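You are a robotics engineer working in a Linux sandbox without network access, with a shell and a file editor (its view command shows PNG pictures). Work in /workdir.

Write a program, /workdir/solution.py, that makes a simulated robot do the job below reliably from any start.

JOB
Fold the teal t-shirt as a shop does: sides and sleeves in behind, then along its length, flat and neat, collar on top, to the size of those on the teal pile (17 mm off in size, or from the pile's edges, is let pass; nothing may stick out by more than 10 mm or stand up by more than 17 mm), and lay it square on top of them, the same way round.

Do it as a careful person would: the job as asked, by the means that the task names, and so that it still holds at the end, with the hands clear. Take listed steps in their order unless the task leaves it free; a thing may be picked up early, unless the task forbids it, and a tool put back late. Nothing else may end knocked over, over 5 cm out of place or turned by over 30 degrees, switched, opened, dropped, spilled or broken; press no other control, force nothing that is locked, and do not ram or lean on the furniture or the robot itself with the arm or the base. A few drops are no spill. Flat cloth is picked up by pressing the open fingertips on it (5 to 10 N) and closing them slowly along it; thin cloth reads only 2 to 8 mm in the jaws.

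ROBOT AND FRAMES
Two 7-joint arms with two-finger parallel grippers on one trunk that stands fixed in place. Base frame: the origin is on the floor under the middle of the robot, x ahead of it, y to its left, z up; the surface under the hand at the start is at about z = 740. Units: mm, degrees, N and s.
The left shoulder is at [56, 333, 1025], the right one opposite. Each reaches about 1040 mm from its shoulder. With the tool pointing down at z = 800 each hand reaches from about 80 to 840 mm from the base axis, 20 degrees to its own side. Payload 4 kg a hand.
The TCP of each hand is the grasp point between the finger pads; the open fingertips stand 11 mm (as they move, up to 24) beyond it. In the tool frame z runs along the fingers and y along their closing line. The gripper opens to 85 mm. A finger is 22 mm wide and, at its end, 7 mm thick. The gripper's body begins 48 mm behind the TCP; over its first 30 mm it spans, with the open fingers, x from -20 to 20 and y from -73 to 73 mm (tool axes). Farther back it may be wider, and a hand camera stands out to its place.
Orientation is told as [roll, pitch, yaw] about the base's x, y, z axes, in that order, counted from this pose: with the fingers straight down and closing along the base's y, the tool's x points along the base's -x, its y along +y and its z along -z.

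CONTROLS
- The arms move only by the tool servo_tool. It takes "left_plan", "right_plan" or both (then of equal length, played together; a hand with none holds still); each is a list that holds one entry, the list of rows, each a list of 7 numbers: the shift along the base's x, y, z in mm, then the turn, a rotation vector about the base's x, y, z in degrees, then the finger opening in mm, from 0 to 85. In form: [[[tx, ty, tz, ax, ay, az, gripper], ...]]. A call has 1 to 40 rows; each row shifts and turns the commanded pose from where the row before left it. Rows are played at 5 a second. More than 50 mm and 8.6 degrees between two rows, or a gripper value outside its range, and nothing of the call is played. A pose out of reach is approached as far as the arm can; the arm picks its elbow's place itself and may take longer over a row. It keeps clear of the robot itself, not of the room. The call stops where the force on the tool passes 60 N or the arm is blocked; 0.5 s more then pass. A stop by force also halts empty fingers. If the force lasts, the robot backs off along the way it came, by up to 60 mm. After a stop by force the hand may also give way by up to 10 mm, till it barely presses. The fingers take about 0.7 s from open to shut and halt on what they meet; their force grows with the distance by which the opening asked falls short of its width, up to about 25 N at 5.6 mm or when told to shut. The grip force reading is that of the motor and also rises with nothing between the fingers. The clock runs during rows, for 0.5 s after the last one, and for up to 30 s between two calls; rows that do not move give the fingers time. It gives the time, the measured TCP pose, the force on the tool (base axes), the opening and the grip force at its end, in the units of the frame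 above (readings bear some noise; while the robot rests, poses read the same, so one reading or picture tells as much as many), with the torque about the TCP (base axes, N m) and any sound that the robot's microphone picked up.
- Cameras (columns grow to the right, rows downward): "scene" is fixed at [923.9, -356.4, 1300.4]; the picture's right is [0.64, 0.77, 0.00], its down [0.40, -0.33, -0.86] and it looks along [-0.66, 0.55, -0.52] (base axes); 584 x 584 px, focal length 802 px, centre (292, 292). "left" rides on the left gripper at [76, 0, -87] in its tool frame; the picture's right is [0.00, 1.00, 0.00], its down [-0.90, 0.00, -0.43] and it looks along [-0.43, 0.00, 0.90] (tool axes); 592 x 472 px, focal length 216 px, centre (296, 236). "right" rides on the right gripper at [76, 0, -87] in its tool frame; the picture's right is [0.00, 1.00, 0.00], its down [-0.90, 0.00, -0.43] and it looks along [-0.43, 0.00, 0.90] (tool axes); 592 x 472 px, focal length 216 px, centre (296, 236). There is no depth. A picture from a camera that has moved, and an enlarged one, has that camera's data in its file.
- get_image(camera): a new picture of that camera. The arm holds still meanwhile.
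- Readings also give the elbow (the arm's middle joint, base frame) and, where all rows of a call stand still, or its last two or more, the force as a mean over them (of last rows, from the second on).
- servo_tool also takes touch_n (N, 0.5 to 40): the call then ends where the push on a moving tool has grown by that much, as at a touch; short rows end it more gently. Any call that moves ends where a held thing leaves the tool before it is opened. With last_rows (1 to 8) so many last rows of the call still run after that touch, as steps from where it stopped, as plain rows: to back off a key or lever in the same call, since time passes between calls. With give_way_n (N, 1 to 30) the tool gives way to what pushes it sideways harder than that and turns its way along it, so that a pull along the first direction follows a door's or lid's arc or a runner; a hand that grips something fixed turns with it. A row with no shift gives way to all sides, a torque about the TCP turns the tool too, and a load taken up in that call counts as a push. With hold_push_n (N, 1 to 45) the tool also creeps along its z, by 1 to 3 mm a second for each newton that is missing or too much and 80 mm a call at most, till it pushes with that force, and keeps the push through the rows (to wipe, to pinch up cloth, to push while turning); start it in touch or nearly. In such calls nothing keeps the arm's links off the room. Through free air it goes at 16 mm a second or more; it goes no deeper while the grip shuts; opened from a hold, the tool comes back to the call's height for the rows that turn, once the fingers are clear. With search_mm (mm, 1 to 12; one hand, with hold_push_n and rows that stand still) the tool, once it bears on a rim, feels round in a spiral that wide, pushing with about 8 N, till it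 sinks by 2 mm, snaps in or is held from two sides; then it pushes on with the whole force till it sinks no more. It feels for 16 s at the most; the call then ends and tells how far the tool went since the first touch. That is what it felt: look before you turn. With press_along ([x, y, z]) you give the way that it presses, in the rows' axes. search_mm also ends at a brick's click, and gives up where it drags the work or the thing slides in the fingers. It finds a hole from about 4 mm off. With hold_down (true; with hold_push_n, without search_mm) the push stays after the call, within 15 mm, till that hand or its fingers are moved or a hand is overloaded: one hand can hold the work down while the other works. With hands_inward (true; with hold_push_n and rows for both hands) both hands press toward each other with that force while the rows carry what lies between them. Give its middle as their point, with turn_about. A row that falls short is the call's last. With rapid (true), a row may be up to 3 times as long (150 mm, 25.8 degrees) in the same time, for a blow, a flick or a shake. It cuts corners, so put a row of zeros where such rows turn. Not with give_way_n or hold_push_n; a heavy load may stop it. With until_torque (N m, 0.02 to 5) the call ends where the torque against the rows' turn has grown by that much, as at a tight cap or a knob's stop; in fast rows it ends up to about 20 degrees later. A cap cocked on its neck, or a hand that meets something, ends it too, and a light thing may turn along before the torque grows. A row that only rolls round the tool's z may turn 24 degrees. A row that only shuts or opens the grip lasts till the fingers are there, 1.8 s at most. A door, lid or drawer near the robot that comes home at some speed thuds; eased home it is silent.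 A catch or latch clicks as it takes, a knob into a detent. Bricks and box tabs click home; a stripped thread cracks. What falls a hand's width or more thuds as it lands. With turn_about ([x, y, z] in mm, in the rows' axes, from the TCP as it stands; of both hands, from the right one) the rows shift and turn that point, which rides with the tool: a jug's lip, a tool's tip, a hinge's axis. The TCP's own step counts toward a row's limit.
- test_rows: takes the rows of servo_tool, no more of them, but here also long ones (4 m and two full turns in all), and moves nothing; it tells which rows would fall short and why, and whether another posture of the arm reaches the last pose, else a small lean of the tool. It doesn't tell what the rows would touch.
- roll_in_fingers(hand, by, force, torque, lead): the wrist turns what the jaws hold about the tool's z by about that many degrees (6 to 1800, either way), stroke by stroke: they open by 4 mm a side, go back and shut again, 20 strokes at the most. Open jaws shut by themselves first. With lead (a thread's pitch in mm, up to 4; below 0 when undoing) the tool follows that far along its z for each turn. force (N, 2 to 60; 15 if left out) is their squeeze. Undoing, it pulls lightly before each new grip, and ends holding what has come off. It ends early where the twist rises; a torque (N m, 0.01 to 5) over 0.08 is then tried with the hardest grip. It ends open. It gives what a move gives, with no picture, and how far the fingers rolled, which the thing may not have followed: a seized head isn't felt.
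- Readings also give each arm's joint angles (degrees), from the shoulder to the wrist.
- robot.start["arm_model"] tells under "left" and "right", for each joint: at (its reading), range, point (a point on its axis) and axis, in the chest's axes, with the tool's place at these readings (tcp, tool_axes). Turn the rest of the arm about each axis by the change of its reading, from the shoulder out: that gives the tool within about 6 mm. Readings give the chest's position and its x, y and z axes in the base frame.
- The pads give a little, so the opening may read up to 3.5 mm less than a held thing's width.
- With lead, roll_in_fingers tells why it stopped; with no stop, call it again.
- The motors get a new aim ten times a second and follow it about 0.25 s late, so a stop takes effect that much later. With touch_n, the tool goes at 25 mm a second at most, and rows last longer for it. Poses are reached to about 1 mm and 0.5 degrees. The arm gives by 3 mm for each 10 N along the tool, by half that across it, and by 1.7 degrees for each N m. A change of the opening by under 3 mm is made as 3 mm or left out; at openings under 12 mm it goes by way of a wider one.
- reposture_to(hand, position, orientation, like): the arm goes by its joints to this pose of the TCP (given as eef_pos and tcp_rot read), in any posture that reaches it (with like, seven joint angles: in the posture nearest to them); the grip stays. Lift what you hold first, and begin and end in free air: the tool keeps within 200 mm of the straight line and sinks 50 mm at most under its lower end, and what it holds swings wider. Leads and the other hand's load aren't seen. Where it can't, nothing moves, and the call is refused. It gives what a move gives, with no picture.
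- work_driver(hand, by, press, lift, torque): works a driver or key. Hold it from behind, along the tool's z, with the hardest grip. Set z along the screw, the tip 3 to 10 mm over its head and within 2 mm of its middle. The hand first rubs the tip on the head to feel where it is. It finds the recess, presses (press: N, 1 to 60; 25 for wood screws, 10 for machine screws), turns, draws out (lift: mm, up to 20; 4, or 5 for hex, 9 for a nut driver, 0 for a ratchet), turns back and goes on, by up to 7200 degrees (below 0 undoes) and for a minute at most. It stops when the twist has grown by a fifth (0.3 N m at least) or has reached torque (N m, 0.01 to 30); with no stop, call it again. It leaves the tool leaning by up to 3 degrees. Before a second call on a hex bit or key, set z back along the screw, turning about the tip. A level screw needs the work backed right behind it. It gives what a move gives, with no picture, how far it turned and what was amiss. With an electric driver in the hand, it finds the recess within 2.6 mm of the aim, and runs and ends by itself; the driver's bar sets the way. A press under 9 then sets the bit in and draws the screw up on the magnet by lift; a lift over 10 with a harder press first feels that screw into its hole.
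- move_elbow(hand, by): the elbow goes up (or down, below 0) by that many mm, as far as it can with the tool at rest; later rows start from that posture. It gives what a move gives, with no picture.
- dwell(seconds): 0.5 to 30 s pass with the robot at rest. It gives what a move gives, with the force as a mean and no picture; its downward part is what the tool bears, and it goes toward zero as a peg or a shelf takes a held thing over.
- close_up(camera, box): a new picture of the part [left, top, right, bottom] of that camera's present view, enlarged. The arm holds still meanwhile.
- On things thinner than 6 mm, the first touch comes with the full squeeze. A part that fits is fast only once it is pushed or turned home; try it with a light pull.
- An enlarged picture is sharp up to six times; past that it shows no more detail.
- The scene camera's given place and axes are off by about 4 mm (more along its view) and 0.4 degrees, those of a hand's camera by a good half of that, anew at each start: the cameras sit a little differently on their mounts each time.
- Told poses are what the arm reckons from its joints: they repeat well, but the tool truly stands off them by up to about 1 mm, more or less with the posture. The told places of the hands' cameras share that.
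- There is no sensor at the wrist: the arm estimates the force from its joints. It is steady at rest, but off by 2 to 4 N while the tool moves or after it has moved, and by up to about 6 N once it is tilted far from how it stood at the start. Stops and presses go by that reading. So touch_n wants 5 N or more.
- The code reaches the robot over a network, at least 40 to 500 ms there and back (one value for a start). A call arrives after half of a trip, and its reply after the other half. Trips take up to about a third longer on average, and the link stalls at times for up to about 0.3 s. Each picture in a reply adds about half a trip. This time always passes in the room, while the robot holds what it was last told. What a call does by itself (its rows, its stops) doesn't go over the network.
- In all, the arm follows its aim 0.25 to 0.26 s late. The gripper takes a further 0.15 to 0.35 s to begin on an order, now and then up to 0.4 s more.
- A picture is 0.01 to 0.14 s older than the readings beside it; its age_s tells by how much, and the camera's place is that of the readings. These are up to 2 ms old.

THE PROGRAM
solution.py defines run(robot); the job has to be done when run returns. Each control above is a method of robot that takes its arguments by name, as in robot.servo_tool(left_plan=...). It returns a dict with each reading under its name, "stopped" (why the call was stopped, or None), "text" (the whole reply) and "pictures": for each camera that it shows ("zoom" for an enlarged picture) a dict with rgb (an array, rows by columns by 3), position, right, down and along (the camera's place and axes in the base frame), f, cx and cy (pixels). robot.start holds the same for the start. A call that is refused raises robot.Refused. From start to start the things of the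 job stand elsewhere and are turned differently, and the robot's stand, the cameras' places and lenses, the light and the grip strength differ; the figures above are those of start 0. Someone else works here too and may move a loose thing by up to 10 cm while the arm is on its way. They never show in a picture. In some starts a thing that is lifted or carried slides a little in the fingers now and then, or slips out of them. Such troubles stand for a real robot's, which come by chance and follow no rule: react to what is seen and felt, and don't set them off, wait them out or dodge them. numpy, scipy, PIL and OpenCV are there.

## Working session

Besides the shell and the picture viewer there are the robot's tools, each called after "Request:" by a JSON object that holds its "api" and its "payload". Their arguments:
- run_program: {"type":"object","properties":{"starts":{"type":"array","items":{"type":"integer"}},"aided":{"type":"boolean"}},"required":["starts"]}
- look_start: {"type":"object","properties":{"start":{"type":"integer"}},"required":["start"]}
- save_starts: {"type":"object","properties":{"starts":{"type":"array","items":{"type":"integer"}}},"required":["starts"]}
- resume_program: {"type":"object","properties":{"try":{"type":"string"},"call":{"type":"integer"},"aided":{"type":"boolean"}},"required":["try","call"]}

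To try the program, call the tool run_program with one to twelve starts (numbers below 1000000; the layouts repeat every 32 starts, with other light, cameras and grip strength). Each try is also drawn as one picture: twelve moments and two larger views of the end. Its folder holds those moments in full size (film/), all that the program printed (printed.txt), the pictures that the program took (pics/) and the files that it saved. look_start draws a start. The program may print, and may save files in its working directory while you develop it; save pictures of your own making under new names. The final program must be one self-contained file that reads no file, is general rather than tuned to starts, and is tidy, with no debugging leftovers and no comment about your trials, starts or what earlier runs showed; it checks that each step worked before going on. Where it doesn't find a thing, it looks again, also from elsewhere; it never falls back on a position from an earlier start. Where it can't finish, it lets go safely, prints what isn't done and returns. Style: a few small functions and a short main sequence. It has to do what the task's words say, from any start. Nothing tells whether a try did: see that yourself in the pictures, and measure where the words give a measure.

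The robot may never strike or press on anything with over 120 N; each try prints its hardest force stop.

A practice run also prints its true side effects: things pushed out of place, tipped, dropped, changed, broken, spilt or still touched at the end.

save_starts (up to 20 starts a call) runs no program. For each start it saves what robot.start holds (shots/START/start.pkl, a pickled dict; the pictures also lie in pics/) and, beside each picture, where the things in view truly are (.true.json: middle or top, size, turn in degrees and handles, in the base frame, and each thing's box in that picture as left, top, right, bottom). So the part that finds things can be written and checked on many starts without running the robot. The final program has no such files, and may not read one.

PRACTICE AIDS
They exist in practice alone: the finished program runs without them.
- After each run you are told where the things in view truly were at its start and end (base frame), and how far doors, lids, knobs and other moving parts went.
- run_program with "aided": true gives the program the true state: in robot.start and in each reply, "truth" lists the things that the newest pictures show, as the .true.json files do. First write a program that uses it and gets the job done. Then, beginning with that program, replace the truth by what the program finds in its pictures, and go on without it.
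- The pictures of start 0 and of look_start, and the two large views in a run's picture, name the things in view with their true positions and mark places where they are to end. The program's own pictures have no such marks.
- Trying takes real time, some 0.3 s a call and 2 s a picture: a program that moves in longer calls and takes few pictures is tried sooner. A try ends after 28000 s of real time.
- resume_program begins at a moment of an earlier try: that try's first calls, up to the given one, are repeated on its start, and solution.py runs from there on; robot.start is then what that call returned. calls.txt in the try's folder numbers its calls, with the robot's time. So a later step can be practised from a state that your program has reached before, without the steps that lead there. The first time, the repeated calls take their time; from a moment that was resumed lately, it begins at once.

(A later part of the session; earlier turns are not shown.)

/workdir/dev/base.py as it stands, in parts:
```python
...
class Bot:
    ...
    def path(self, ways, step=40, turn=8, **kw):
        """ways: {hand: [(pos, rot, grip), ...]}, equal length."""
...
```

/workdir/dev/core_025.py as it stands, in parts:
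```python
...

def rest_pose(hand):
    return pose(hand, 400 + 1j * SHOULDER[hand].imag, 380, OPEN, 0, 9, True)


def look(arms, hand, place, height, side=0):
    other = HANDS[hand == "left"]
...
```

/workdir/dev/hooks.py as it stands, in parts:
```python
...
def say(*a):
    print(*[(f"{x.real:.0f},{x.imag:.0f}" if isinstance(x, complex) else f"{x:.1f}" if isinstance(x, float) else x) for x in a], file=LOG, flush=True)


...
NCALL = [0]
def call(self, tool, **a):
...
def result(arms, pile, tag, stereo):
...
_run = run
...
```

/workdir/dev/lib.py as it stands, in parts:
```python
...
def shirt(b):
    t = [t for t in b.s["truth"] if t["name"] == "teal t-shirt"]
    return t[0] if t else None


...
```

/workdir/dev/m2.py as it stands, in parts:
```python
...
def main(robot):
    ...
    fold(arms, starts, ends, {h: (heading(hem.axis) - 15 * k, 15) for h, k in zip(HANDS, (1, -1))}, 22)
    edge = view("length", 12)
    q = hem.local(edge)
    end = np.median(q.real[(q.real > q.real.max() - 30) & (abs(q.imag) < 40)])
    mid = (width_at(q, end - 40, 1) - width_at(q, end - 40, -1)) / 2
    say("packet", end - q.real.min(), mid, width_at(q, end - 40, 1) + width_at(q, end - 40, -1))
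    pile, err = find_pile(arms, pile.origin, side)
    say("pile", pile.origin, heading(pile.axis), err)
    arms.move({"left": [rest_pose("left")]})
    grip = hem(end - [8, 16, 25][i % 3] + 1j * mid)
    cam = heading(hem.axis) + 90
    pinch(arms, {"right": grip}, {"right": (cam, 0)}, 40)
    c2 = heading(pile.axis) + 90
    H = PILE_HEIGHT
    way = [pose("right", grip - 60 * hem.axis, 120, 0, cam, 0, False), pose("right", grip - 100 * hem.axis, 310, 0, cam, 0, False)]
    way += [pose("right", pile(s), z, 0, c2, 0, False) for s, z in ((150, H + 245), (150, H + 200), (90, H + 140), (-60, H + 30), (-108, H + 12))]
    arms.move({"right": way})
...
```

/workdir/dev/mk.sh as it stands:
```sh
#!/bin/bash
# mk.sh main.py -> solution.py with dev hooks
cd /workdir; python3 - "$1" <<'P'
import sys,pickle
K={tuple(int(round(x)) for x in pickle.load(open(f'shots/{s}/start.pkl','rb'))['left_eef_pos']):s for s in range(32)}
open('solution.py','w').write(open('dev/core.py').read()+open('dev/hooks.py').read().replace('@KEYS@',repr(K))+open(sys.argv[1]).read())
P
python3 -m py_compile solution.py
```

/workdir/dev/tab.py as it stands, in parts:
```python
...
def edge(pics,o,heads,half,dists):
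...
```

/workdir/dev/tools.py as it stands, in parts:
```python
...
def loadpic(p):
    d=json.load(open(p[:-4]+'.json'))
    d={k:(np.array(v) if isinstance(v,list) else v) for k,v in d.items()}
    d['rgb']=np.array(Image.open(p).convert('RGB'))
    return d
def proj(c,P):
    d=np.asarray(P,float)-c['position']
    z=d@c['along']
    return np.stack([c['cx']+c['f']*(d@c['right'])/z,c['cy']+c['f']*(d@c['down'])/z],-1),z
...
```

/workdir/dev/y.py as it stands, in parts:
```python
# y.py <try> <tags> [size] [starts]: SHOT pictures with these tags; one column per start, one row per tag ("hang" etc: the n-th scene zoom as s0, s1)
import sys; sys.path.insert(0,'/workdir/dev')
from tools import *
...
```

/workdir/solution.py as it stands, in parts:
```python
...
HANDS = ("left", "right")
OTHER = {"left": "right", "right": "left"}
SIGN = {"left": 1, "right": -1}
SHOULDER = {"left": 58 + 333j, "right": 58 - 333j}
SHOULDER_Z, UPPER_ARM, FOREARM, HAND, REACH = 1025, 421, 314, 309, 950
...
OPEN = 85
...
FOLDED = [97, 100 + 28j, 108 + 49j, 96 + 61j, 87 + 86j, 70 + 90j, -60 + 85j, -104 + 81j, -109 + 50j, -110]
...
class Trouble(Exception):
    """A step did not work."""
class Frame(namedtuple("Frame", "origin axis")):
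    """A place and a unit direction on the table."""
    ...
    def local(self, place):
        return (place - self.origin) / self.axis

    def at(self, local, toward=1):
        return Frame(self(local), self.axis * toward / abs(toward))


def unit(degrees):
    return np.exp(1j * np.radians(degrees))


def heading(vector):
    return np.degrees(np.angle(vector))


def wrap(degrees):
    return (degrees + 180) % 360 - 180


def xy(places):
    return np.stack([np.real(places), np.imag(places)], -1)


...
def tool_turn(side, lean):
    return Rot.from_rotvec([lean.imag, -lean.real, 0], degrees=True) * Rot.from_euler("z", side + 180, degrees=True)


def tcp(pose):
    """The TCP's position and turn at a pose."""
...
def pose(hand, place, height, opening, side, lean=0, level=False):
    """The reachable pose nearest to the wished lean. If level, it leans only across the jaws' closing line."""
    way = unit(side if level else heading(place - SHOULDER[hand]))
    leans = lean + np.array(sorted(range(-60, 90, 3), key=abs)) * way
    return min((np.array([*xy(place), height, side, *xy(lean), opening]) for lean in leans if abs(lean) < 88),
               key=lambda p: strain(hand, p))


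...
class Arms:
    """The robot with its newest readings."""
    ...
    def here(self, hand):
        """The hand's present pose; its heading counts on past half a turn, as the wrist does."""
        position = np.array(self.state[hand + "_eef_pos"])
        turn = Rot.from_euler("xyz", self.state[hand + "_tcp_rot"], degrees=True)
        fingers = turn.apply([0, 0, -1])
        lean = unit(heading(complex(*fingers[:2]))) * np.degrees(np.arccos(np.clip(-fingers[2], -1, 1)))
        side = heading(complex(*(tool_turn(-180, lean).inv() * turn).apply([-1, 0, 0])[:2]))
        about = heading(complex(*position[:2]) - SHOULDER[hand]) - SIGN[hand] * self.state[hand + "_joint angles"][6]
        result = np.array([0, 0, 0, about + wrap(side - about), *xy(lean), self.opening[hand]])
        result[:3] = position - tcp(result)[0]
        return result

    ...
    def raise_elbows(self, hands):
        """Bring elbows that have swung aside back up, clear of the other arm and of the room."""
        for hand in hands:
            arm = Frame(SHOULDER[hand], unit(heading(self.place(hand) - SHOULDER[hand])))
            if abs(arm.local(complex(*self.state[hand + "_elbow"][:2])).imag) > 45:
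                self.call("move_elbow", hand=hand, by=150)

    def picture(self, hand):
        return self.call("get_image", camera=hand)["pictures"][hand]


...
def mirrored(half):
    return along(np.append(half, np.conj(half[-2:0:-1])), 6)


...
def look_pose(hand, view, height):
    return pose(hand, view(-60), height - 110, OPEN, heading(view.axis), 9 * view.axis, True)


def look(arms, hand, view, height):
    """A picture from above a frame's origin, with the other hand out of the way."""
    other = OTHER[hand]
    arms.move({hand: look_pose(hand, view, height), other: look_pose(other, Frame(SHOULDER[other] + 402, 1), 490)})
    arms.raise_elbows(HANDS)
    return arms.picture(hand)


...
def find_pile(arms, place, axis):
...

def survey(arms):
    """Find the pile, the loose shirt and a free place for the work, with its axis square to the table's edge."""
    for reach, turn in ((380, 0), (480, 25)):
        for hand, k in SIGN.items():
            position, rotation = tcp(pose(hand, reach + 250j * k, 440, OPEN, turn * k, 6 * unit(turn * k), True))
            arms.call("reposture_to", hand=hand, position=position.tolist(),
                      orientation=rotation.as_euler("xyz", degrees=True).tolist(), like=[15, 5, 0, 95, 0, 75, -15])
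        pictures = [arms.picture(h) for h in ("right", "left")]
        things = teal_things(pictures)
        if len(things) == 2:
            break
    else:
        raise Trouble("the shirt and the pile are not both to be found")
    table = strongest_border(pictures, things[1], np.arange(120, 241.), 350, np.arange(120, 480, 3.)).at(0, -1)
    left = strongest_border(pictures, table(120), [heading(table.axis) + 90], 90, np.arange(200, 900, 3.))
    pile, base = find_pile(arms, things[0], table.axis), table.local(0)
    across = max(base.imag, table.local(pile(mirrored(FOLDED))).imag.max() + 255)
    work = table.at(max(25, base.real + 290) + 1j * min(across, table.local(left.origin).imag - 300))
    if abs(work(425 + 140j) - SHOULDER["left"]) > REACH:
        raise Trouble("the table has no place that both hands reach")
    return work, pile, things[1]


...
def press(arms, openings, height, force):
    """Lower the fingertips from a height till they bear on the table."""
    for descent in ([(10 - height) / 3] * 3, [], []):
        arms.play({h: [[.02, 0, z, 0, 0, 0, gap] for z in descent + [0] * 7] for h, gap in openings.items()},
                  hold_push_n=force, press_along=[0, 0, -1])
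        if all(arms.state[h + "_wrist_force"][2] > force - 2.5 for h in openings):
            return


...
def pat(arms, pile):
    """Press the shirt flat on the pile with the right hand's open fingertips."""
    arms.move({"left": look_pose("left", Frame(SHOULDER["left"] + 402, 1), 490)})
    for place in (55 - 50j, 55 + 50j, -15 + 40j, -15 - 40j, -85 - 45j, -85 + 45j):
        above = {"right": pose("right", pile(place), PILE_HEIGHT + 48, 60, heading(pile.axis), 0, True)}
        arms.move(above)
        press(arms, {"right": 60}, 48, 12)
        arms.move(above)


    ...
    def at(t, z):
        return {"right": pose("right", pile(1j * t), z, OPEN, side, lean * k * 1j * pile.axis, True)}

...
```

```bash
# ================================================================ dev hooks
import time, traceback
T0 = time.time()
LOG = open("log.txt", "w")
V = {}
KEYS = @KEYS@


def say(*a):
    print(*[(f"{x.real:.0f},{x.imag:.0f}" if isinstance(x, complex) else f"{x:.1f}" if isinstance(x, float) else x) for x in a], file=LOG, flush=True)


def start_no(robot):
    p = np.array(robot.start["left_eef_pos"])
    return KEYS[min(KEYS, key=lambda k: np.linalg.norm(p - k))]


_call = Arms.call
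NCALL = [0]


def call(self, tool, **a):
    rep = _call(self, tool, **a)
    NCALL[0] += 1
    s = self.state
    i = lambda v: ",".join(f"{x:.0f}" for x in v)
    if tool not in ("get_image", "close_up"):
        def one(h):
            q = self.here(h)
            return f"{h[0].upper()} {i(q[:4])},t{np.hypot(*q[4:6]):.0f} F{i(s[h+'_wrist_force'])} g{s[h+'_finger_gap']}/{s[h+'_gripper_force']:.0f} e{s[h+'_elbow'][1]:.0f}"
        say(f"{NCALL[0]}[{s['clock']:.0f}|{time.time()-T0:.0f}]", *(one(h) for h in HANDS if h + "_plan" in a or a.get("hand") == h), "STOP " + str(s["stopped"])[:70] if s["stopped"] else "",
            *(["elbow"] if tool == "move_elbow" else [l.replace("out of reach, approached as far as the arm can", "SHORT")[:150] for l in s["text"].split("\n") if "reach" in l or "sound" in l or "clear" in l]))
    return rep


Arms.call = call
_trouble = Trouble.__init__
Trouble.__init__ = lambda self, *a: (_trouble(self, *a), say("NOTE TROUBLE", *a))[0]


def logged(name, after=None):
    f = globals()[name]

    def g(*a, **k):
        if not after:
            say(">", name, NCALL[0])
        r = f(*a, **k)
        if after:
            after(r, *a, **k)
        return r
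    globals()[name] = g


def truth(arms):
    t = [t for t in arms.state.get("truth") or [] if t["name"] == "teal t-shirt"]
    return [np.array(t[0]["own_corners"] + [t[0]["neck"]]).astype(int).tolist(), t[0]["top_z"]] if t else []


def after_find(r, arms, hand, view, height, level, pile=None):
    q = view.local(r[0])
    say("  FIND", NCALL[0], hand, view.origin, f"h{heading(view.axis):.0f} z{level} face {r[1]} s {q.real.min():.0f}..{q.real.max():.0f} t {q.imag.min():.0f}..{q.imag.max():.0f}", *truth(arms))


def after_sides(r, *a):
    q = r[0].local(r[1])
    say("NOTE W", *[f"{width_at(q, s):.0f}" for s in (45, 100, 160, 220, 300, 390)])


def after_packet(r, edge, about):
    q = r.local(edge)
    say("NOTE P", f"{np.ptp(q.real):.0f}x", *[f"{width_at(q, s):.0f}" for s in (-85, -20, 55)])


def zoom(arms, hand, picture, centre, r, z):
    u, v = pixels(picture, centre + r * np.array([1 + 1j, 1 - 1j, -1 + 1j, -1 - 1j]), z)
    arms.call("close_up", camera=hand, box=np.clip([[u.min(), v.min()], [u.max(), v.max()]], 0, [592, 472]).astype(int).ravel().tolist())


def result(arms, pile, tag, stereo):
    for shift in ((45j, -45j) if stereo else (0,)):
        pic = look(arms, "right", Frame(pile(shift), 1), 400)
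        if stereo:
            zoom(arms, "right", pic, pile.origin, 150, 80)
    t = [t for t in arms.state.get("truth") or [] if t["name"].startswith("folded")]
    now = pile
    if t:
        t = max(t, key=lambda t: t["centre"][2])
        now = Frame(complex(*t["centre"][:2]), unit(t["yaw"] + 90))
    pic = look(arms, "right", Frame(pile.origin, 1), 430) if stereo else pic
    q, d = now.local(cloth(pic, pile.origin, 73)[0]), pile.local(now.origin)
    say("  RESULT", NCALL[0], tag, now.origin, heading(now.axis), *truth(arms))
    say("NOTE", tag, f"{q.real.min():.0f}..{q.real.max():.0f}", *[f"{side_at(q, s, 1):.0f}/{-side_at(q, s, -1):.0f}" for s in (-85, -20, 55)],
        f"max {q.imag.max():.0f}/{-q.imag.min():.0f} pile{d.real:+.0f}{d.imag:+.0f}", *[f"z{z:.0f}" for z in truth(arms)[1:]])


for _n in "survey open_heap spread drag turn_in fold_length fetch_pile take_packet stack pat push_pile check_stack set_down".split():
    logged(_n)
logged("find", after_find)
logged("fold_sides", after_sides)
logged("packet_frame", after_packet)
logged("find_pile", lambda r, *a: say("pile", r.origin, heading(r.axis)))
logged("survey", lambda r, *a: say("work", r[0].origin, heading(r[0].axis)))
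logged("layer_left_behind", lambda r, p, h: r and say("NOTE behind", h))
_run = run


def run(robot):
    try:
        main(robot)
    except Exception as e:
        say(traceback.format_exc()); print("EXC", repr(e)[:80])

EOF
cat > dev/e7.py <<'EOF'

def main(robot):
    global TABLE_Z
    arms = Arms(robot)
    work, pile, heap = survey(arms)
    TABLE_Z = 752
    HALF = [16, 12+28j, 49j, 12+62j, 40+128j, 105+233j, 183+190j, 172+152j, 425+152j, 425]
    flat = along(np.append(HALF, np.conj(HALF[-2:0:-1])), 2)
    Arms.holds = lambda s, h: s.opening[h] == 0
    play = Arms.play
    Arms.play = lambda s, rows, **o: play(s, rows)
    globals()["press"] = lambda arms, op, h, f: arms.play({k: [[0, 0, -h, 0, 0, 0, g]] for k, g in op.items()})
    for origin in (290 + 170j, 423 + 185j, 290 + 245j, 423 + 130j, 372 + 225j):
        work = Frame(origin, 1)
        say("== work", origin)
        try:
            look(arms, "left", work.at(225), 540)
            shirt = work.at(12)
            drag(arms, shirt, shirt(flat), "left", 70)
            open_outward(arms, dict.fromkeys(HANDS, 1j * work.axis), 34, 10)
            look(arms, "left", work.at(225 + 60j), 540)
            shirt = work.at(25 + 70j)
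            turn_in(arms, shirt.at(-80j), drag(arms, shirt, shirt(flat), "right", 80), "right")
            shirt = shirt.at(-80j)
            look(arms, "left", shirt.at(215), 540)
            grips = side_grips(shirt, shirt(flat), "left")
            pinch(arms, grips, 28, 38, "right")
            turn_in(arms, shirt, grips, "left")
        except Trouble:
            set_down(arms)
    TABLE_Z = 740
    Arms.play = play
    home, pile = pile, fetch_pile(arms, pile, 1)
    push_pile(arms, pile, pile.local(home.origin).imag, 25)
    find_pile(arms, home.origin, 1)
EOF
dev/mk.sh dev/e7.py && echo ok
```

```text
ok
```

```bash
cd /workdir && sed -i 's/for origin in (290 + 170j, 423 + 185j, 290 + 245j, 423 + 130j, 372 + 225j):/for origin in ((290 + 170j, 423 + 130j, 290 + 60j) if start_no(robot) == 12 else (423 + 185j, 290 + 245j, 372 + 225j)):/' dev/e7.py && dev/mk.sh dev/e7.py
```

```text
(no output)
```

Request:
{"api": "run_program", "payload": {"starts": [12,18], "aided": true}}

```text
start 12: the program ran to its end; ended at 283 s after 104 calls; force stops 0; side effects: none; picture: runs/026_start12/film.png
truly, at the start (base frame, mm): teal t-shirt middle [501.0, -271.0, 764.0], its own corners (two of the hem, then the upper outer ends) [[498.0, -241.0, 741.0], [483.0, -261.0, 741.0], [517.0, -323.0, 741.0], [423.0, -244.0, 747.0]], the middle of its top edge [561.0, -280.0, 750.0], 24% lying open; folded teal t-shirt middle [561.0, -654.0, 792.0], turned -59.0 degrees; folded teal t-shirt middle [562.0, -651.0, 771.0], turned -58.0 degrees; folded teal t-shirt middle [561.0, -660.0, 750.0], turned -61.0 degrees
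truly, at the end (base frame, mm): teal t-shirt middle [501.0, -271.0, 764.0], its own corners (two of the hem, then the upper outer ends) [[498.0, -241.0, 741.0], [483.0, -261.0, 741.0], [517.0, -323.0, 741.0], [423.0, -244.0, 747.0]], the middle of its top edge [561.0, -280.0, 750.0], 23% lying open; folded teal t-shirt middle [560.0, -655.0, 792.0], turned -57.0 degrees; folded teal t-shirt middle [565.0, -657.0, 771.0], turned -56.0 degrees; folded teal t-shirt middle [560.0, -654.0, 750.0], turned -56.0 degrees
truly, parts that move: white carton right wall turns from 90 (shut) to 0 (open) degrees: 2 at the start, 2 to 2 on the way, 2 at the end; white carton right bottom flap turns from 90 (shut) to 0 (open) degrees: -0 at the start, -0 to -0 on the way, -0 at the end; white carton right top flap turns from 90 (shut) to 0 (open) degrees: -0 at the start, -0 to -0 on the way, -0 at the end; white carton back wall turns from 90 (shut) to 0 (open) degrees: 178 at the start, 178 to 178 on the way, 178 at the end; white carton back bottom flap turns from 90 (shut) to 0 (open) degrees: 0 at the start, 0 to 0 on the way, 0 at the end

start 18: the program ran to its end; ended at 263 s after 115 calls; force stops 0; side effects: none; picture: runs/026_start18/film.png
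truly, at the start (base frame, mm): teal t-shirt middle [573.0, -210.0, 764.0], its own corners (two of the hem, then the upper outer ends) [[561.0, -181.0, 741.0], [552.0, -205.0, 741.0], [603.0, -255.0, 741.0], [490.0, -205.0, 747.0]], the middle of its top edge [633.0, -201.0, 750.0], 23% lying open; folded teal t-shirt middle [635.0, -624.0, 792.0], turned -89.0 degrees; folded teal t-shirt middle [642.0, -617.0, 771.0], turned -88.0 degrees; folded teal t-shirt middle [635.0, -626.0, 750.0], turned -90.0 degrees
truly, at the end (base frame, mm): teal t-shirt middle [573.0, -210.0, 764.0], its own corners (two of the hem, then the upper outer ends) [[561.0, -181.0, 741.0], [552.0, -205.0, 741.0], [603.0, -255.0, 741.0], [490.0, -205.0, 747.0]], the middle of its top edge [633.0, -201.0, 750.0], 23% lying open; folded teal t-shirt middle [635.0, -624.0, 792.0], turned -89.0 degrees; folded teal t-shirt middle [642.0, -617.0, 771.0], turned -88.0 degrees
truly, parts that move: white carton right bottom flap turns from 90 (shut) to 0 (open) degrees: -0 at the start, -0 to -0 on the way, -0 at the end; white carton right wall turns from 90 (shut) to 0 (open) degrees: 2 at the start, 2 to 2 on the way, 2 at the end; white carton right top flap turns from 90 (shut) to 0 (open) degrees: -0 at the start, -0 to -0 on the way, -0 at the end; white carton back bottom flap turns from 90 (shut) to 0 (open) degrees: 0 at the start, 0 to 0 on the way, 0 at the end; white carton back wall turns from 90 (shut) to 0 (open) degrees: 178 at the start, 178 to 178 on the way, 178 at the end
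EXC Trouble('a hand does not reach its place')
```

```bash
cd /workdir; for s in 12 18; do echo "#### $s"; grep -v "^>" runs/026_start$s/log.txt | grep -n "==\|SHORT\|STOP\|TROUBLE\|elbow" | sed -E 's/ F[-0-9,]+ g[^ ]+//g' | cut -c1-230; sed -n '/fetch_pile/,$p' runs/026_start$s/log.txt | cut -c1-200 | head -30; done
```

```text
#### 12
4:6[22|33] R 501,-655,320,-0,t9 e-425  elbow
8:== work 290,170
17:17[52|74] L 455,229,429,0,t9 e337  elbow
26:27[78|111] L 470,161,429,0,t9 e334  elbow
33:== work 423,130
35:36[104|145] R 401,-333,380,-0,t9 e-408  elbow
43:45[124|175] R 401,-333,380,0,t9 e-408  elbow
58:== work 290,60
60:63[170|241] R 400,-333,379,0,t9 e-399  elbow
68:72[194|273] L 454,120,430,-0,t9 e317  elbow
77:82[221|337] L 470,50,429,-0,t9 e260  elbow
85:91[247|375] R 501,-655,320,0,t9 e-439  elbow
92:97[265|406] R 448,-570,320,0,t9 e-364  elbow
99:103[283|439] R 501,-654,320,0,t9 e-415  elbow
> fetch_pile 89
90[245|373] L 400,334,380,-0,t9 F-1,-1,0 g85.1/0 e336 R 501,-655,320,0,t9 F0,1,-2 g85.1/0 e-396 
91[247|375] R 501,-655,320,0,t9 F-1,0,-2 g85.1/0 e-439  elbow
  FIND 92 right 561,-655 h0 z53 face True s -124..117 t -120..117 [[498, -241, 741], [483, -261, 741], [517, -323, 741], [423, -244, 747], [561, -280, 750]] 808.0
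pile 561,-655 31.9
> push_pile 92
93[253|384] R 635,-769,10,122,t6 F-1,-2,-2 g85.1/0 e-520 
94[258|396] R 576,-681,7,122,t0 F-1,0,-2 g85.1/0 e-464 
95[259|399] R 576,-681,179,122,t0 F-0,0,-4 g85.1/0 e-453 
96[263|403] L 401,332,380,0,t9 F0,-2,0 g85.1/0 e336 R 448,-569,320,-0,t9 F-1,-1,-1 g85.1/0 e-301 
97[265|406] R 448,-570,320,0,t9 F1,-1,-2 g85.1/0 e-364  elbow
  FIND 98 right 508,-570 h0 z53 face True s -132..113 t -126..116 [[498, -241, 741], [483, -261, 741], [517, -323, 741], [423, -244, 747], [561, -280, 750]] 808.0
pile 502,-573 35.7
> push_pile 98
99[271|415] R 423,-464,8,126,t25 F-1,-1,-4 g85.1/0 e-298 
100[275|428] R 485,-547,10,126,t25 F-1,-0,-3 g85.1/0 e-355 
101[276|430] R 485,-549,180,126,t25 F-1,0,-3 g85.1/0 e-261 
102[280|435] L 400,334,380,0,t9 F-2,-1,0 g85.1/0 e336 R 501,-654,319,-0,t9 F-1,-2,-2 g85.1/0 e-365 
103[283|439] R 501,-654,320,0,t9 F-0,1,-1 g85.1/0 e-415  elbow
  FIND 104 right 561,-655 h0 z53 face True s -126..117 t -122..117 [[498, -241, 741], [483, -261, 741], [517, -323, 741], [423, -244, 747], [561, -280, 750]] 808.0
pile 561,-656 33.9
#### 18
7:== work 423,185
16:17[50|75] L 564,48,66,-25,t25 e251 R 858,113,128,-0,t52 e-61  left hand SHORT: row 23 (row 23: the arm would meet the other arm; short by 11.0 mm and 0.0 degrees)
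17:18[52|78] R 858,113,128,-0,t52 e-82  elbow
18:19[54|80] L 564,48,65,-25,t25 e214  elbow
19:20[56|82] L 564,39,28,-25,t25 e205 R 859,113,38,0,t50 e-78  right hand SHORT: row 3 (row 3: the arm would meet the other arm; short by 10.0 mm and 0.0 degrees)
20:21[57|84] R 859,113,38,0,t49 e-80  elbow
21:22[58|86] L 563,38,28,-25,t25 e204 R 858,113,34,0,t49 e-79  right hand SHORT: row 1 (row 1: the arm would meet the other arm; short by 6.0 mm and 0.0 degrees)
29:30[76|112] L 604,175,430,-0,t12 e291  elbow
36:== work 290,245
38:40[103|153] L 714,388,118,0,t11 e381 R 418,462,51,25,t54 e66  left hand SHORT: row 21 (row 21: the arm would meet the other arm; short by 24.0 mm and 0.0 degrees)
39:41[104|154] R 418,462,51,25,t54 e66  elbow
55:58[145|209] L 471,235,429,0,t9 e330  elbow
62:== work 372,225
64:67[171|245] R 400,-333,380,-0,t9 e-367  elbow
72:76[195|280] R 400,-332,380,-0,t9 e-385  elbow
87:93[241|351] L 421,329,368,0,t9 e336 R 565,-540,301,1,t11 e-291  right hand SHORT: row 18 (row 18: joint 1 at its end (1 is at the shoulder); short by 42.0 mm and 2.0 degrees)
88:94[242|352] R 565,-540,301,1,t11 e-291  elbow
89:95[243|354] L 422,329,368,0,t9 e336 R 566,-541,301,1,t11 e-293  right hand SHORT: row 1 (row 1: joint 1 at its end (1 is at the shoulder); short by 41.0 mm and 2.0 degrees)
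90:96[244|355] R 566,-541,301,1,t11 e-293  elbow
91:97[245|356] L 411,331,374,0,t10 e335 R 567,-541,302,1,t11 e-291  right hand SHORT: row 1 (row 1: joint 1 at its end (1 is at the shoulder); short by 41.0 mm and 2.0 degrees)
92:98[246|358] R 567,-541,302,1,t11 e-291  elbow
93:99[246|359] L 405,332,377,-0,t9 e335 R 566,-543,302,1,t10 e-291  right hand SHORT: row 1 (row 1: joint 1 at its end (1 is at the shoulder); short by 41.0 mm and 2.0 degrees)
94:100[247|360] R 566,-543,303,1,t10 e-291  elbow
95:101[248|362] L 403,333,379,0,t9 e334 R 566,-543,303,1,t10 e-293  right hand SHORT: row 1 (row 1: joint 1 at its end (1 is at the shoulder); short by 41.0 mm and 2.0 degrees)
96:102[249|363] R 566,-543,303,1,t10 e-292  elbow
97:NOTE TROUBLE a hand does not reach its place
99:104[252|368] R 571,-506,320,-0,t9 e-288  elbow
102:106[255|373] R 595,-588,273,31,t9 e-290  right hand SHORT: row 5 (row 5: joint 1 at its end (1 is at the shoulder); short by 24.0 mm and 7.0 degrees)
103:107[256|374] R 595,-588,273,31,t9 e-290  elbow
104:108[257|376] R 595,-590,271,32,t9 e-290  right hand SHORT: row 1 (row 1: joint 1 at its end (1 is at the shoulder); short by 22.0 mm and 6.0 degrees)
105:109[258|377] R 595,-590,271,32,t9 e-290  elbow
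106:110[259|380] R 595,-592,270,33,t9 e-290  right hand SHORT: row 1 (row 1: joint 1 at its end (1 is at the shoulder); short by 23.0 mm and 7.0 degrees)
107:111[260|381] R 596,-591,270,33,t9 e-289  elbow
108:112[260|382] R 596,-592,270,33,t9 e-291  right hand SHORT: row 1 (row 1: joint 1 at its end (1 is at the shoulder); short by 22.0 mm and 6.0 degrees)
109:113[261|383] R 596,-592,270,33,t9 e-290  elbow
110:114[262|384] R 596,-593,269,34,t9 e-290  right hand SHORT: row 1 (row 1: joint 1 at its end (1 is at the shoulder); short by 22.0 mm and 6.0 degrees)
111:115[263|386] R 596,-593,269,34,t9 e-291  elbow
112:NOTE TROUBLE a hand does not reach its place
> fetch_pile 92
93[241|351] L 421,329,368,0,t9 F-1,-1,-0 g85.2/0 e336 R 565,-540,301,1,t11 F-0,-2,-1 g85.2/0 e-291  right hand SHORT: row 18 (row 18: joint 1 at its end (1 is at the shoulder); short by 42.0 mm and 2.
94[242|352] R 565,-540,301,1,t11 F-0,-1,-1 g85.2/0 e-291  elbow
95[243|354] L 422,329,368,0,t9 F-1,-0,0 g85.2/0 e336 R 566,-541,301,1,t11 F-1,-1,-1 g85.2/0 e-293  right hand SHORT: row 1 (row 1: joint 1 at its end (1 is at the shoulder); short by 41.0 mm and 2.0 d
96[244|355] R 566,-541,301,1,t11 F-1,-1,-1 g85.2/0 e-293  elbow
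97[245|356] L 411,331,374,0,t10 F0,1,-1 g85.2/0 e335 R 567,-541,302,1,t11 F-1,-1,-1 g85.2/0 e-291  right hand SHORT: row 1 (row 1: joint 1 at its end (1 is at the shoulder); short by 41.0 mm and 2.0 d
98[246|358] R 567,-541,302,1,t11 F-1,-1,-1 g85.2/0 e-291  elbow
99[246|359] L 405,332,377,-0,t9 F1,0,-1 g85.2/0 e335 R 566,-543,302,1,t10 F-1,-1,-1 g85.2/0 e-291  right hand SHORT: row 1 (row 1: joint 1 at its end (1 is at the shoulder); short by 41.0 mm and 2.0 d
100[247|360] R 566,-543,303,1,t10 F-1,-2,-1 g85.2/0 e-291  elbow
101[248|362] L 403,333,379,0,t9 F-1,-0,-0 g85.2/0 e334 R 566,-543,303,1,t10 F-1,-1,-1 g85.2/0 e-293  right hand SHORT: row 1 (row 1: joint 1 at its end (1 is at the shoulder); short by 41.0 mm and 2.0
102[249|363] R 566,-543,303,1,t10 F-1,-1,-0 g85.2/0 e-292  elbow
NOTE TROUBLE a hand does not reach its place
103[250|365] L 400,333,380,-0,t9 F-1,1,0 g85.2/0 e334 R 572,-505,319,0,t9 F-1,-1,0 g85.2/0 e-243 
104[252|368] R 571,-506,320,-0,t9 F-0,-2,-1 g85.2/0 e-288  elbow
  FIND 105 right 632,-624 h0 z53 face True s -108..108 t -88..100 [[561, -181, 741], [552, -205, 741], [603, -255, 741], [490, -205, 747], [633, -201, 750]] 808.0
pile 633,-621 2.0
> push_pile 105
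106[255|373] R 595,-588,273,31,t9 F-1,-2,-1 g85.2/0 e-290  right hand SHORT: row 5 (row 5: joint 1 at its end (1 is at the shoulder); short by 24.0 mm and 7.0 degrees)
107[256|374] R 595,-588,273,31,t9 F-1,-2,-1 g85.2/0 e-290  elbow
108[257|376] R 595,-590,271,32,t9 F-0,-2,-1 g85.2/0 e-290  right hand SHORT: row 1 (row 1: joint 1 at its end (1 is at the shoulder); short by 22.0 mm and 6.0 degrees)
109[258|377] R 595,-590,271,32,t9 F-0,-2,-1 g85.2/0 e-290  elbow
110[259|380] R 595,-592,270,33,t9 F0,-3,-1 g85.2/0 e-290  right hand SHORT: row 1 (row 1: joint 1 at its end (1 is at the shoulder); short by 23.0 mm and 7.0 degrees)
111[260|381] R 596,-591,270,33,t9 F0,-3,-1 g85.2/0 e-289  elbow
112[260|382] R 596,-592,270,33,t9 F-0,-3,-1 g85.2/0 e-291  right hand SHORT: row 1 (row 1: joint 1 at its end (1 is at the shoulder); short by 22.0 mm and 6.0 degrees)
113[261|383] R 596,-592,270,33,t9 F-0,-3,-1 g85.2/0 e-290  elbow
114[262|384] R 596,-593,269,34,t9 F0,-3,-1 g85.2/0 e-290  right hand SHORT: row 1 (row 1: joint 1 at its end (1 is at the shoulder); short by 22.0 mm and 6.0 degrees)
115[263|386] R 596,-593,269,34,t9 F1,-3,-1 g85.2/0 e-291  elbow
NOTE TROUBLE a hand does not reach its place
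Traceback (most recent call last):
  File "solution.py", line 885, in run
```

```bash
cd /workdir && python3 - <<'P'
import re
s=open('dev/core.py').read()
def rep(a,b,n=1):
    global s
    assert s.count(a)>=1,a
    s=s.replace(a,b)
rep('''    def picture(self, hand):
''','''    def straighten(self, hand, goal):
        """Bring a hand to a pose in free air with its elbow up and no joint wound far, unless it is so."""
        way, k = heading(complex(*goal[:2]) - SHOULDER[hand]), SIGN[hand]
        like = np.array([-k * way, 20, 0, 80, 0, 75, k * (way - goal[3])])
        if abs(self.here(hand) - goal)[:4].max() > 7 or abs(like - self.state[hand + "_joint angles"])[[0, 2]].max() > 35:
            position, turn = tcp(goal)
            self.call("reposture_to", hand=hand, position=position.tolist(),
                      orientation=turn.as_euler("xyz", degrees=True).tolist(), like=like.tolist())

    def picture(self, hand):
''')
rep('''    other = OTHER[hand]
    arms.move({hand: look_pose(hand, view, height), other: look_pose(other, Frame(SHOULDER[other] + 402, 1), 490)})
    arms.raise_elbows(HANDS)
    return arms.picture(hand)
''','''    goal = {hand: look_pose(hand, view, height), OTHER[hand]: rest_pose(OTHER[hand])}
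    with suppress(Trouble):
        arms.move(goal)
    for h in goal:
        arms.straighten(h, goal[h])
    return arms.picture(hand)
''')
rep('''def look(arms, hand''','''def rest_pose(hand):
    return pose(hand, SHOULDER[hand] + 440, 290, OPEN, 0, 9, True)


def look(arms, hand''')
rep('''look_pose("left", Frame(SHOULDER["left"] + 402, 1), 490)''','rest_pose("left")')
rep('''            position, rotation = tcp(pose(hand, reach + 250j * k, 440, OPEN, turn * k, 6 * unit(turn * k), True))
            arms.call("reposture_to", hand=hand, position=position.tolist(),
                      orientation=rotation.as_euler("xyz", degrees=True).tolist(), like=[15, 5, 0, 95, 0, 75, -15])
''','''            arms.straighten(hand, pose(hand, reach + 250j * k, 440, OPEN, turn * k, 6 * unit(turn * k), True))
''')
rep('''    pile, base = find_pile(arms, things[0], table.axis), table.local(0)
    across = max(base.imag, table.local(pile(mirrored(FOLDED))).imag.max() + 255)
    work = table.at(max(25, base.real + 290) + 1j * min(across, table.local(left.origin).imag - 300))
    if abs(work(425 + 140j) - SHOULDER["left"]) > REACH:
        raise Trouble("the table has no place that both hands reach")
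    return work, pile, things[1]
''','''    pile = find_pile(arms, things[0], table.axis)
    return work_place(table, left.origin, pile), pile, things[1]
''')
rep('''def survey(arms):
    """Find the pile, the loose shirt and a free place for the work, with its axis square to the table's edge."""''','''def work_place(table, left_edge, pile):
    """The frame for the flat shirt: near the table's front edge, beside the pile, with the hem in reach of both hands."""
    base = table.local(0)
    across = max(base.imag, table.local(pile(mirrored(FOLDED))).imag.max() + 255)
    sleeves = table.at(max(25, base.real + 290) + 120 + 1j * min(across, table.local(left_edge).imag - 300))
    for turn in range(0, 12, 2):
        work = sleeves.at(0, unit(-turn)).at(-120)
        if abs(work(435 - 65j) - SHOULDER["right"]) < 865:
            break
    if abs(work(425 + 140j) - SHOULDER["left"]) > REACH:
        raise Trouble("the table has no place that both hands reach")
    return work


def survey(arms):
    """Find a place for the work, the pile and the loose shirt."""''')
open('dev/core.py','w').write(s)
h=open('dev/hooks.py').read()
h=h.replace('''e{s[h+'_elbow'][1]:.0f}"''','''j{i(s[h+'_joint angles'][:3])}"''').replace('''*(["elbow"] if tool == "move_elbow" else''','''*([tool] if tool != "servo_tool" else''')
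open('dev/hooks.py','w').write(h)
P
cat > dev/m7.py <<'EOF'

_pat, _stack, _check, _outward = pat, stack, check_stack, open_outward
_move = Arms.move


def pat(arms, pile):
    result(arms, pile, "L", False)
    _pat(arms, pile)


def check_stack(arms, pile, axis):
    result(arms, pile, "F", True)
    _check(arms, pile, axis)


def stack(arms, held, at, hang, pile):
    def move(self, *g, **o):
        _move(self, *g, **o)
        if o.get("step") == 35:
            say("  HOVER", NCALL[0])
            for h in HANDS:
                self.picture(h)
    Arms.move = move
    _stack(arms, held, at, hang, pile)
    Arms.move = _move


def main(robot):
    _run(robot)
EOF
dev/mk.sh dev/m7.py
cat > dev/fake.py <<'EOF'
# fake.py <run dir>: kinematic dry run of solution.py that is fed the looks of an earlier try
import sys,pickle,os,glob,json
run=os.path.abspath(sys.argv[1])
sys.path.insert(0,'/workdir'); sys.path.insert(0,'/workdir/dev'); os.chdir('/tmp')
import numpy as np, solution as S
from scipy.spatial.transform import Rotation as Rot
from tools import loadpic
class Fake:
    class Refused(Exception): pass
    def __init__(s,n):
        s.start=pickle.load(open(f'/workdir/shots/{n%32}/start.pkl','rb')); s.st=dict(s.start)
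        s.pics={h:[loadpic(f) for f in sorted(glob.glob(run+f'/pics/*_{h}.png'))[1:]] for h in S.HANDS}
        s.pics={h:([p for p in v if p['position'][2]>1050],[p for p in v if p['position'][2]<1050]) for h,v in s.pics.items()}
    def set(s,h,p,R,g):
        s.st[h+'_eef_pos']=list(p); s.st[h+'_tcp_rot']=list(R.as_euler('xyz',degrees=True)); s.st[h+'_finger_gap']=max(g,3)
        f=R.apply([0,0,-1]); lean=S.unit(S.heading(complex(*f[:2])))*np.degrees(np.arccos(np.clip(-f[2],-1,1)))
        side=S.heading(complex(*(S.tool_turn(-180,lean).inv()*R).apply([-1,0,0])[:2]))
        w=np.array(p)-309*f; way=S.heading(complex(*w[:2])-S.SHOULDER[h]); rel=S.wrap(side-way)
        s.st[h+'_joint angles']=[-S.SIGN[h]*way]+[0]*5+[-rel*S.SIGN[h]]
        s.st[h+'_elbow']=[*S.xy((S.SHOULDER[h]+complex(*p[:2]))/2),1300]
        s.rel=max(getattr(s,'rel',0),abs(rel))
    def reposture_to(s,hand,position,orientation,like):
        s.set(hand,position,Rot.from_euler('xyz',orientation,degrees=True),85); return dict(s.st,stopped=None,text='')
    def servo_tool(s,**a):
        s.rel=0
        for h in S.HANDS:
            if h+'_plan' in a:
                rows=np.array(a[h+'_plan'][0]); assert len(rows)<=40
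                if 'touch_n' in a: rows=rows[:3]
                for r in rows:
                    assert np.linalg.norm(r[:3])<50 and np.linalg.norm(r[3:6])<8.6 and 0<=r[6]<=85
                    s.set(h,np.array(s.st[h+'_eef_pos'])+r[:3],Rot.from_rotvec(r[3:6],degrees=True)*Rot.from_euler('xyz',s.st[h+'_tcp_rot'],degrees=True),r[6])
                s.st[h+'_wrist_force']=[0,0,a.get('hold_push_n',0)]
        s.st['clock']+=len(rows)/5+.5
        return dict(s.st,stopped='touch' if 'touch_n' in a else None,text=f'reach rel {s.rel:.0f}' if s.rel>160 else '')
    def get_image(s,camera):
        high,low=s.pics[camera]
        p=low[-1] if s.st[camera+'_finger_gap']<10 else high.pop(0) if len(high)>1 else high[0]
        return dict(s.st,stopped=None,text='',pictures={camera:p})
    move_elbow=close_up=lambda s,**k:dict(s.st,stopped=None,text='')
S.run(Fake(int(run.split('start')[-1])))
EOF
python3 dev/fake.py runs/025_start9; sed -E 's/ F[-0-9,]+ g[^ ]+ j[-0-9,]+//g' /tmp/log.txt | grep -v "^[0-9]" | cut -c1-150; tail -1 /tmp/log.txt | cut -c1-50
for s in 0 2 7 15 22 25 26; do echo "== $s"; python3 dev/fake.py runs/025_start$s; grep "^>\|NOTE\|work" /tmp/log.txt | cut -c1-70 | tr '\n' ' ' | sed 's/> //g; s/NOTE//g' | cut -c1-420; echo; done
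```

```text
Not done: the shirt is not square on the pile: its edges are [ 2.  4. 12.  1.] mm off
> survey 0
  FIND 6 right 540,-400 h-1 z53 face True s -109..116 t -92..103
pile 544,-398 6.6
work 322,-6 -1.0
  FIND 8 left 460,45 h-1 z12 face True s -84..124 t -98..127
> open_heap 8
  FIND 18 left 547,-10 h-1 z5 face True s -154..127 t -187..196
> spread 18
  FIND 28 left 547,-10 h-1 z5 face False s -215..221 t -199..206
> drag 28
  FIND 36 left 548,50 h-1 z5 face False s -219..220 t -224..230
> drag 36
> turn_in 41
  FIND 45 left 544,-8 h1 z9 face False s -209..227 t -96..232
> turn_in 49
  FIND 53 left 550,-7 h-3 z9 face False s -215..230 t -101..104
NOTE W 170 171 170 173 177 171
> fold_length 53
> fetch_pile 59
  FIND 61 right 544,-398 h-1 z53 face True s -114..112 t -94..100
pile 544,-398 6.4
> take_packet 61
  FIND 63 left 668,-2 h2 z14 face True s -90..138 t -91..93
NOTE P 228x 176 179 179
> stack 71
  HOVER 73
  RESULT 79 L 544,-398 6.4
NOTE L -114..117 95/92 99/96 100/95 max 103/97 pile+0+0
> pat 79
  RESULT 106 F 544,-398 6.4
NOTE F -119..117 98/86 101/93 106/94 max 107/95 pile+0+0
> check_stack 106
  FIND 108 right 544,-398 h-1 z73 face True s -123..122 t -98..112
NOTE TROUBLE the shirt is not square on the pile: its edges are [ 2.  4. 12.  1.] mm off
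> set_down 108
109[181|4] L 493,333,400,0,t9 F0,0,0 g30.0/0 j-0,0
== 0
survey 0 work 371,115 -1.0 open_heap 8 spread 18 drag 28 drag 36 turn_in 41 turn_in 49  W 177 176 171 173 176 170 fold_length 53 fetch_pile 59 take_packet 61  P 225x 176 180 182 stack 71  L -110..112 89/94 97/93 99/92 max 100/94 pile+0+0 pat 79  F -111..114 90/89 97/91 102/91 max 102/93 pile+0+0 check_stack 106 

== 2
Not done: the shirt is not square on the pile: its edges are [ 6. -2.  6. 13.] mm off
survey 0 work 327,62 -0.0 open_heap 8 spread 18 drag 28 drag 36 turn_in 41 turn_in 49  W 173 172 170 172 175 175 fold_length 53 fetch_pile 59 take_packet 61  P 227x 180 188 180 stack 71  L -114..115 99/100 98/102 92/97 max 101/106 pile+0+0 pat 79  F -112..120 95/101 98/105 95/101 max 100/108 pile+0+0 check_stack 106  TROUBLE the shirt is not square on the pile: its edges are [ 6. - set_down 108 

== 7
survey 0 work 372,47 -1.0 open_heap 8 spread 18 drag 28 drag 36 turn_in 41 turn_in 49  W 174 171 165 170 170 165 fold_length 53 fetch_pile 59 take_packet 61  P 219x 171 171 170 stack 71  L -106..115 88/91 89/91 94/88 max 94/93 pile+0+0 pat 79  F -110..113 82/90 87/94 94/95 max 95/96 pile+0+0 check_stack 106 

== 15
survey 0 work 290,206 -0.0 open_heap 8 spread 18 drag 28 drag 36 turn_in 41 turn_in 49  W 150 155 159 167 176 167 fold_length 53 fetch_pile 59 take_packet 61  P 225x 171 177 167 stack 71  L -109..116 86/93 84/94 86/84 max 87/95 pile+0+0 pat 79  F -109..118 86/92 85/99 86/85 max 87/99 pile+0+0 check_stack 106 

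== 22
Not done: the fingers do not hold all layers
survey 0 work 322,16 -1.0 open_heap 8 spread 18 drag 28 drag 36 turn_in 41 turn_in 49  W 176 179 175 175 176 166 fold_length 53 fetch_pile 59 take_packet 61  P 226x 182 188 190  behind left  P 226x 182 188 190  behind left  P 226x 182 188 190  behind left  TROUBLE the fingers do not hold all layers set_down 94 

== 25
survey 0 work 290,-0 -0.0 open_heap 8 spread 18 drag 28 drag 36 turn_in 41 turn_in 49  W 161 167 165 167 170 164 fold_length 53 fetch_pile 59 take_packet 61  P 217x 169 170 167 stack 71  L -104..122 90/88 94/86 95/91 max 97/92 pile+0+0 pat 79  F -105..121 88/88 92/85 95/92 max 96/93 pile+0+0 check_stack 106 

== 26
Not done: the pile is not to be found
survey 0 work 424,115 -6.0 open_heap 10 spread 20 drag 30 drag 38 turn_in 43 turn_in 51  W 173 179 177 180 179 173 fold_length 55 fetch_pile 61  TROUBLE the pile is not to be found set_down 67 
```

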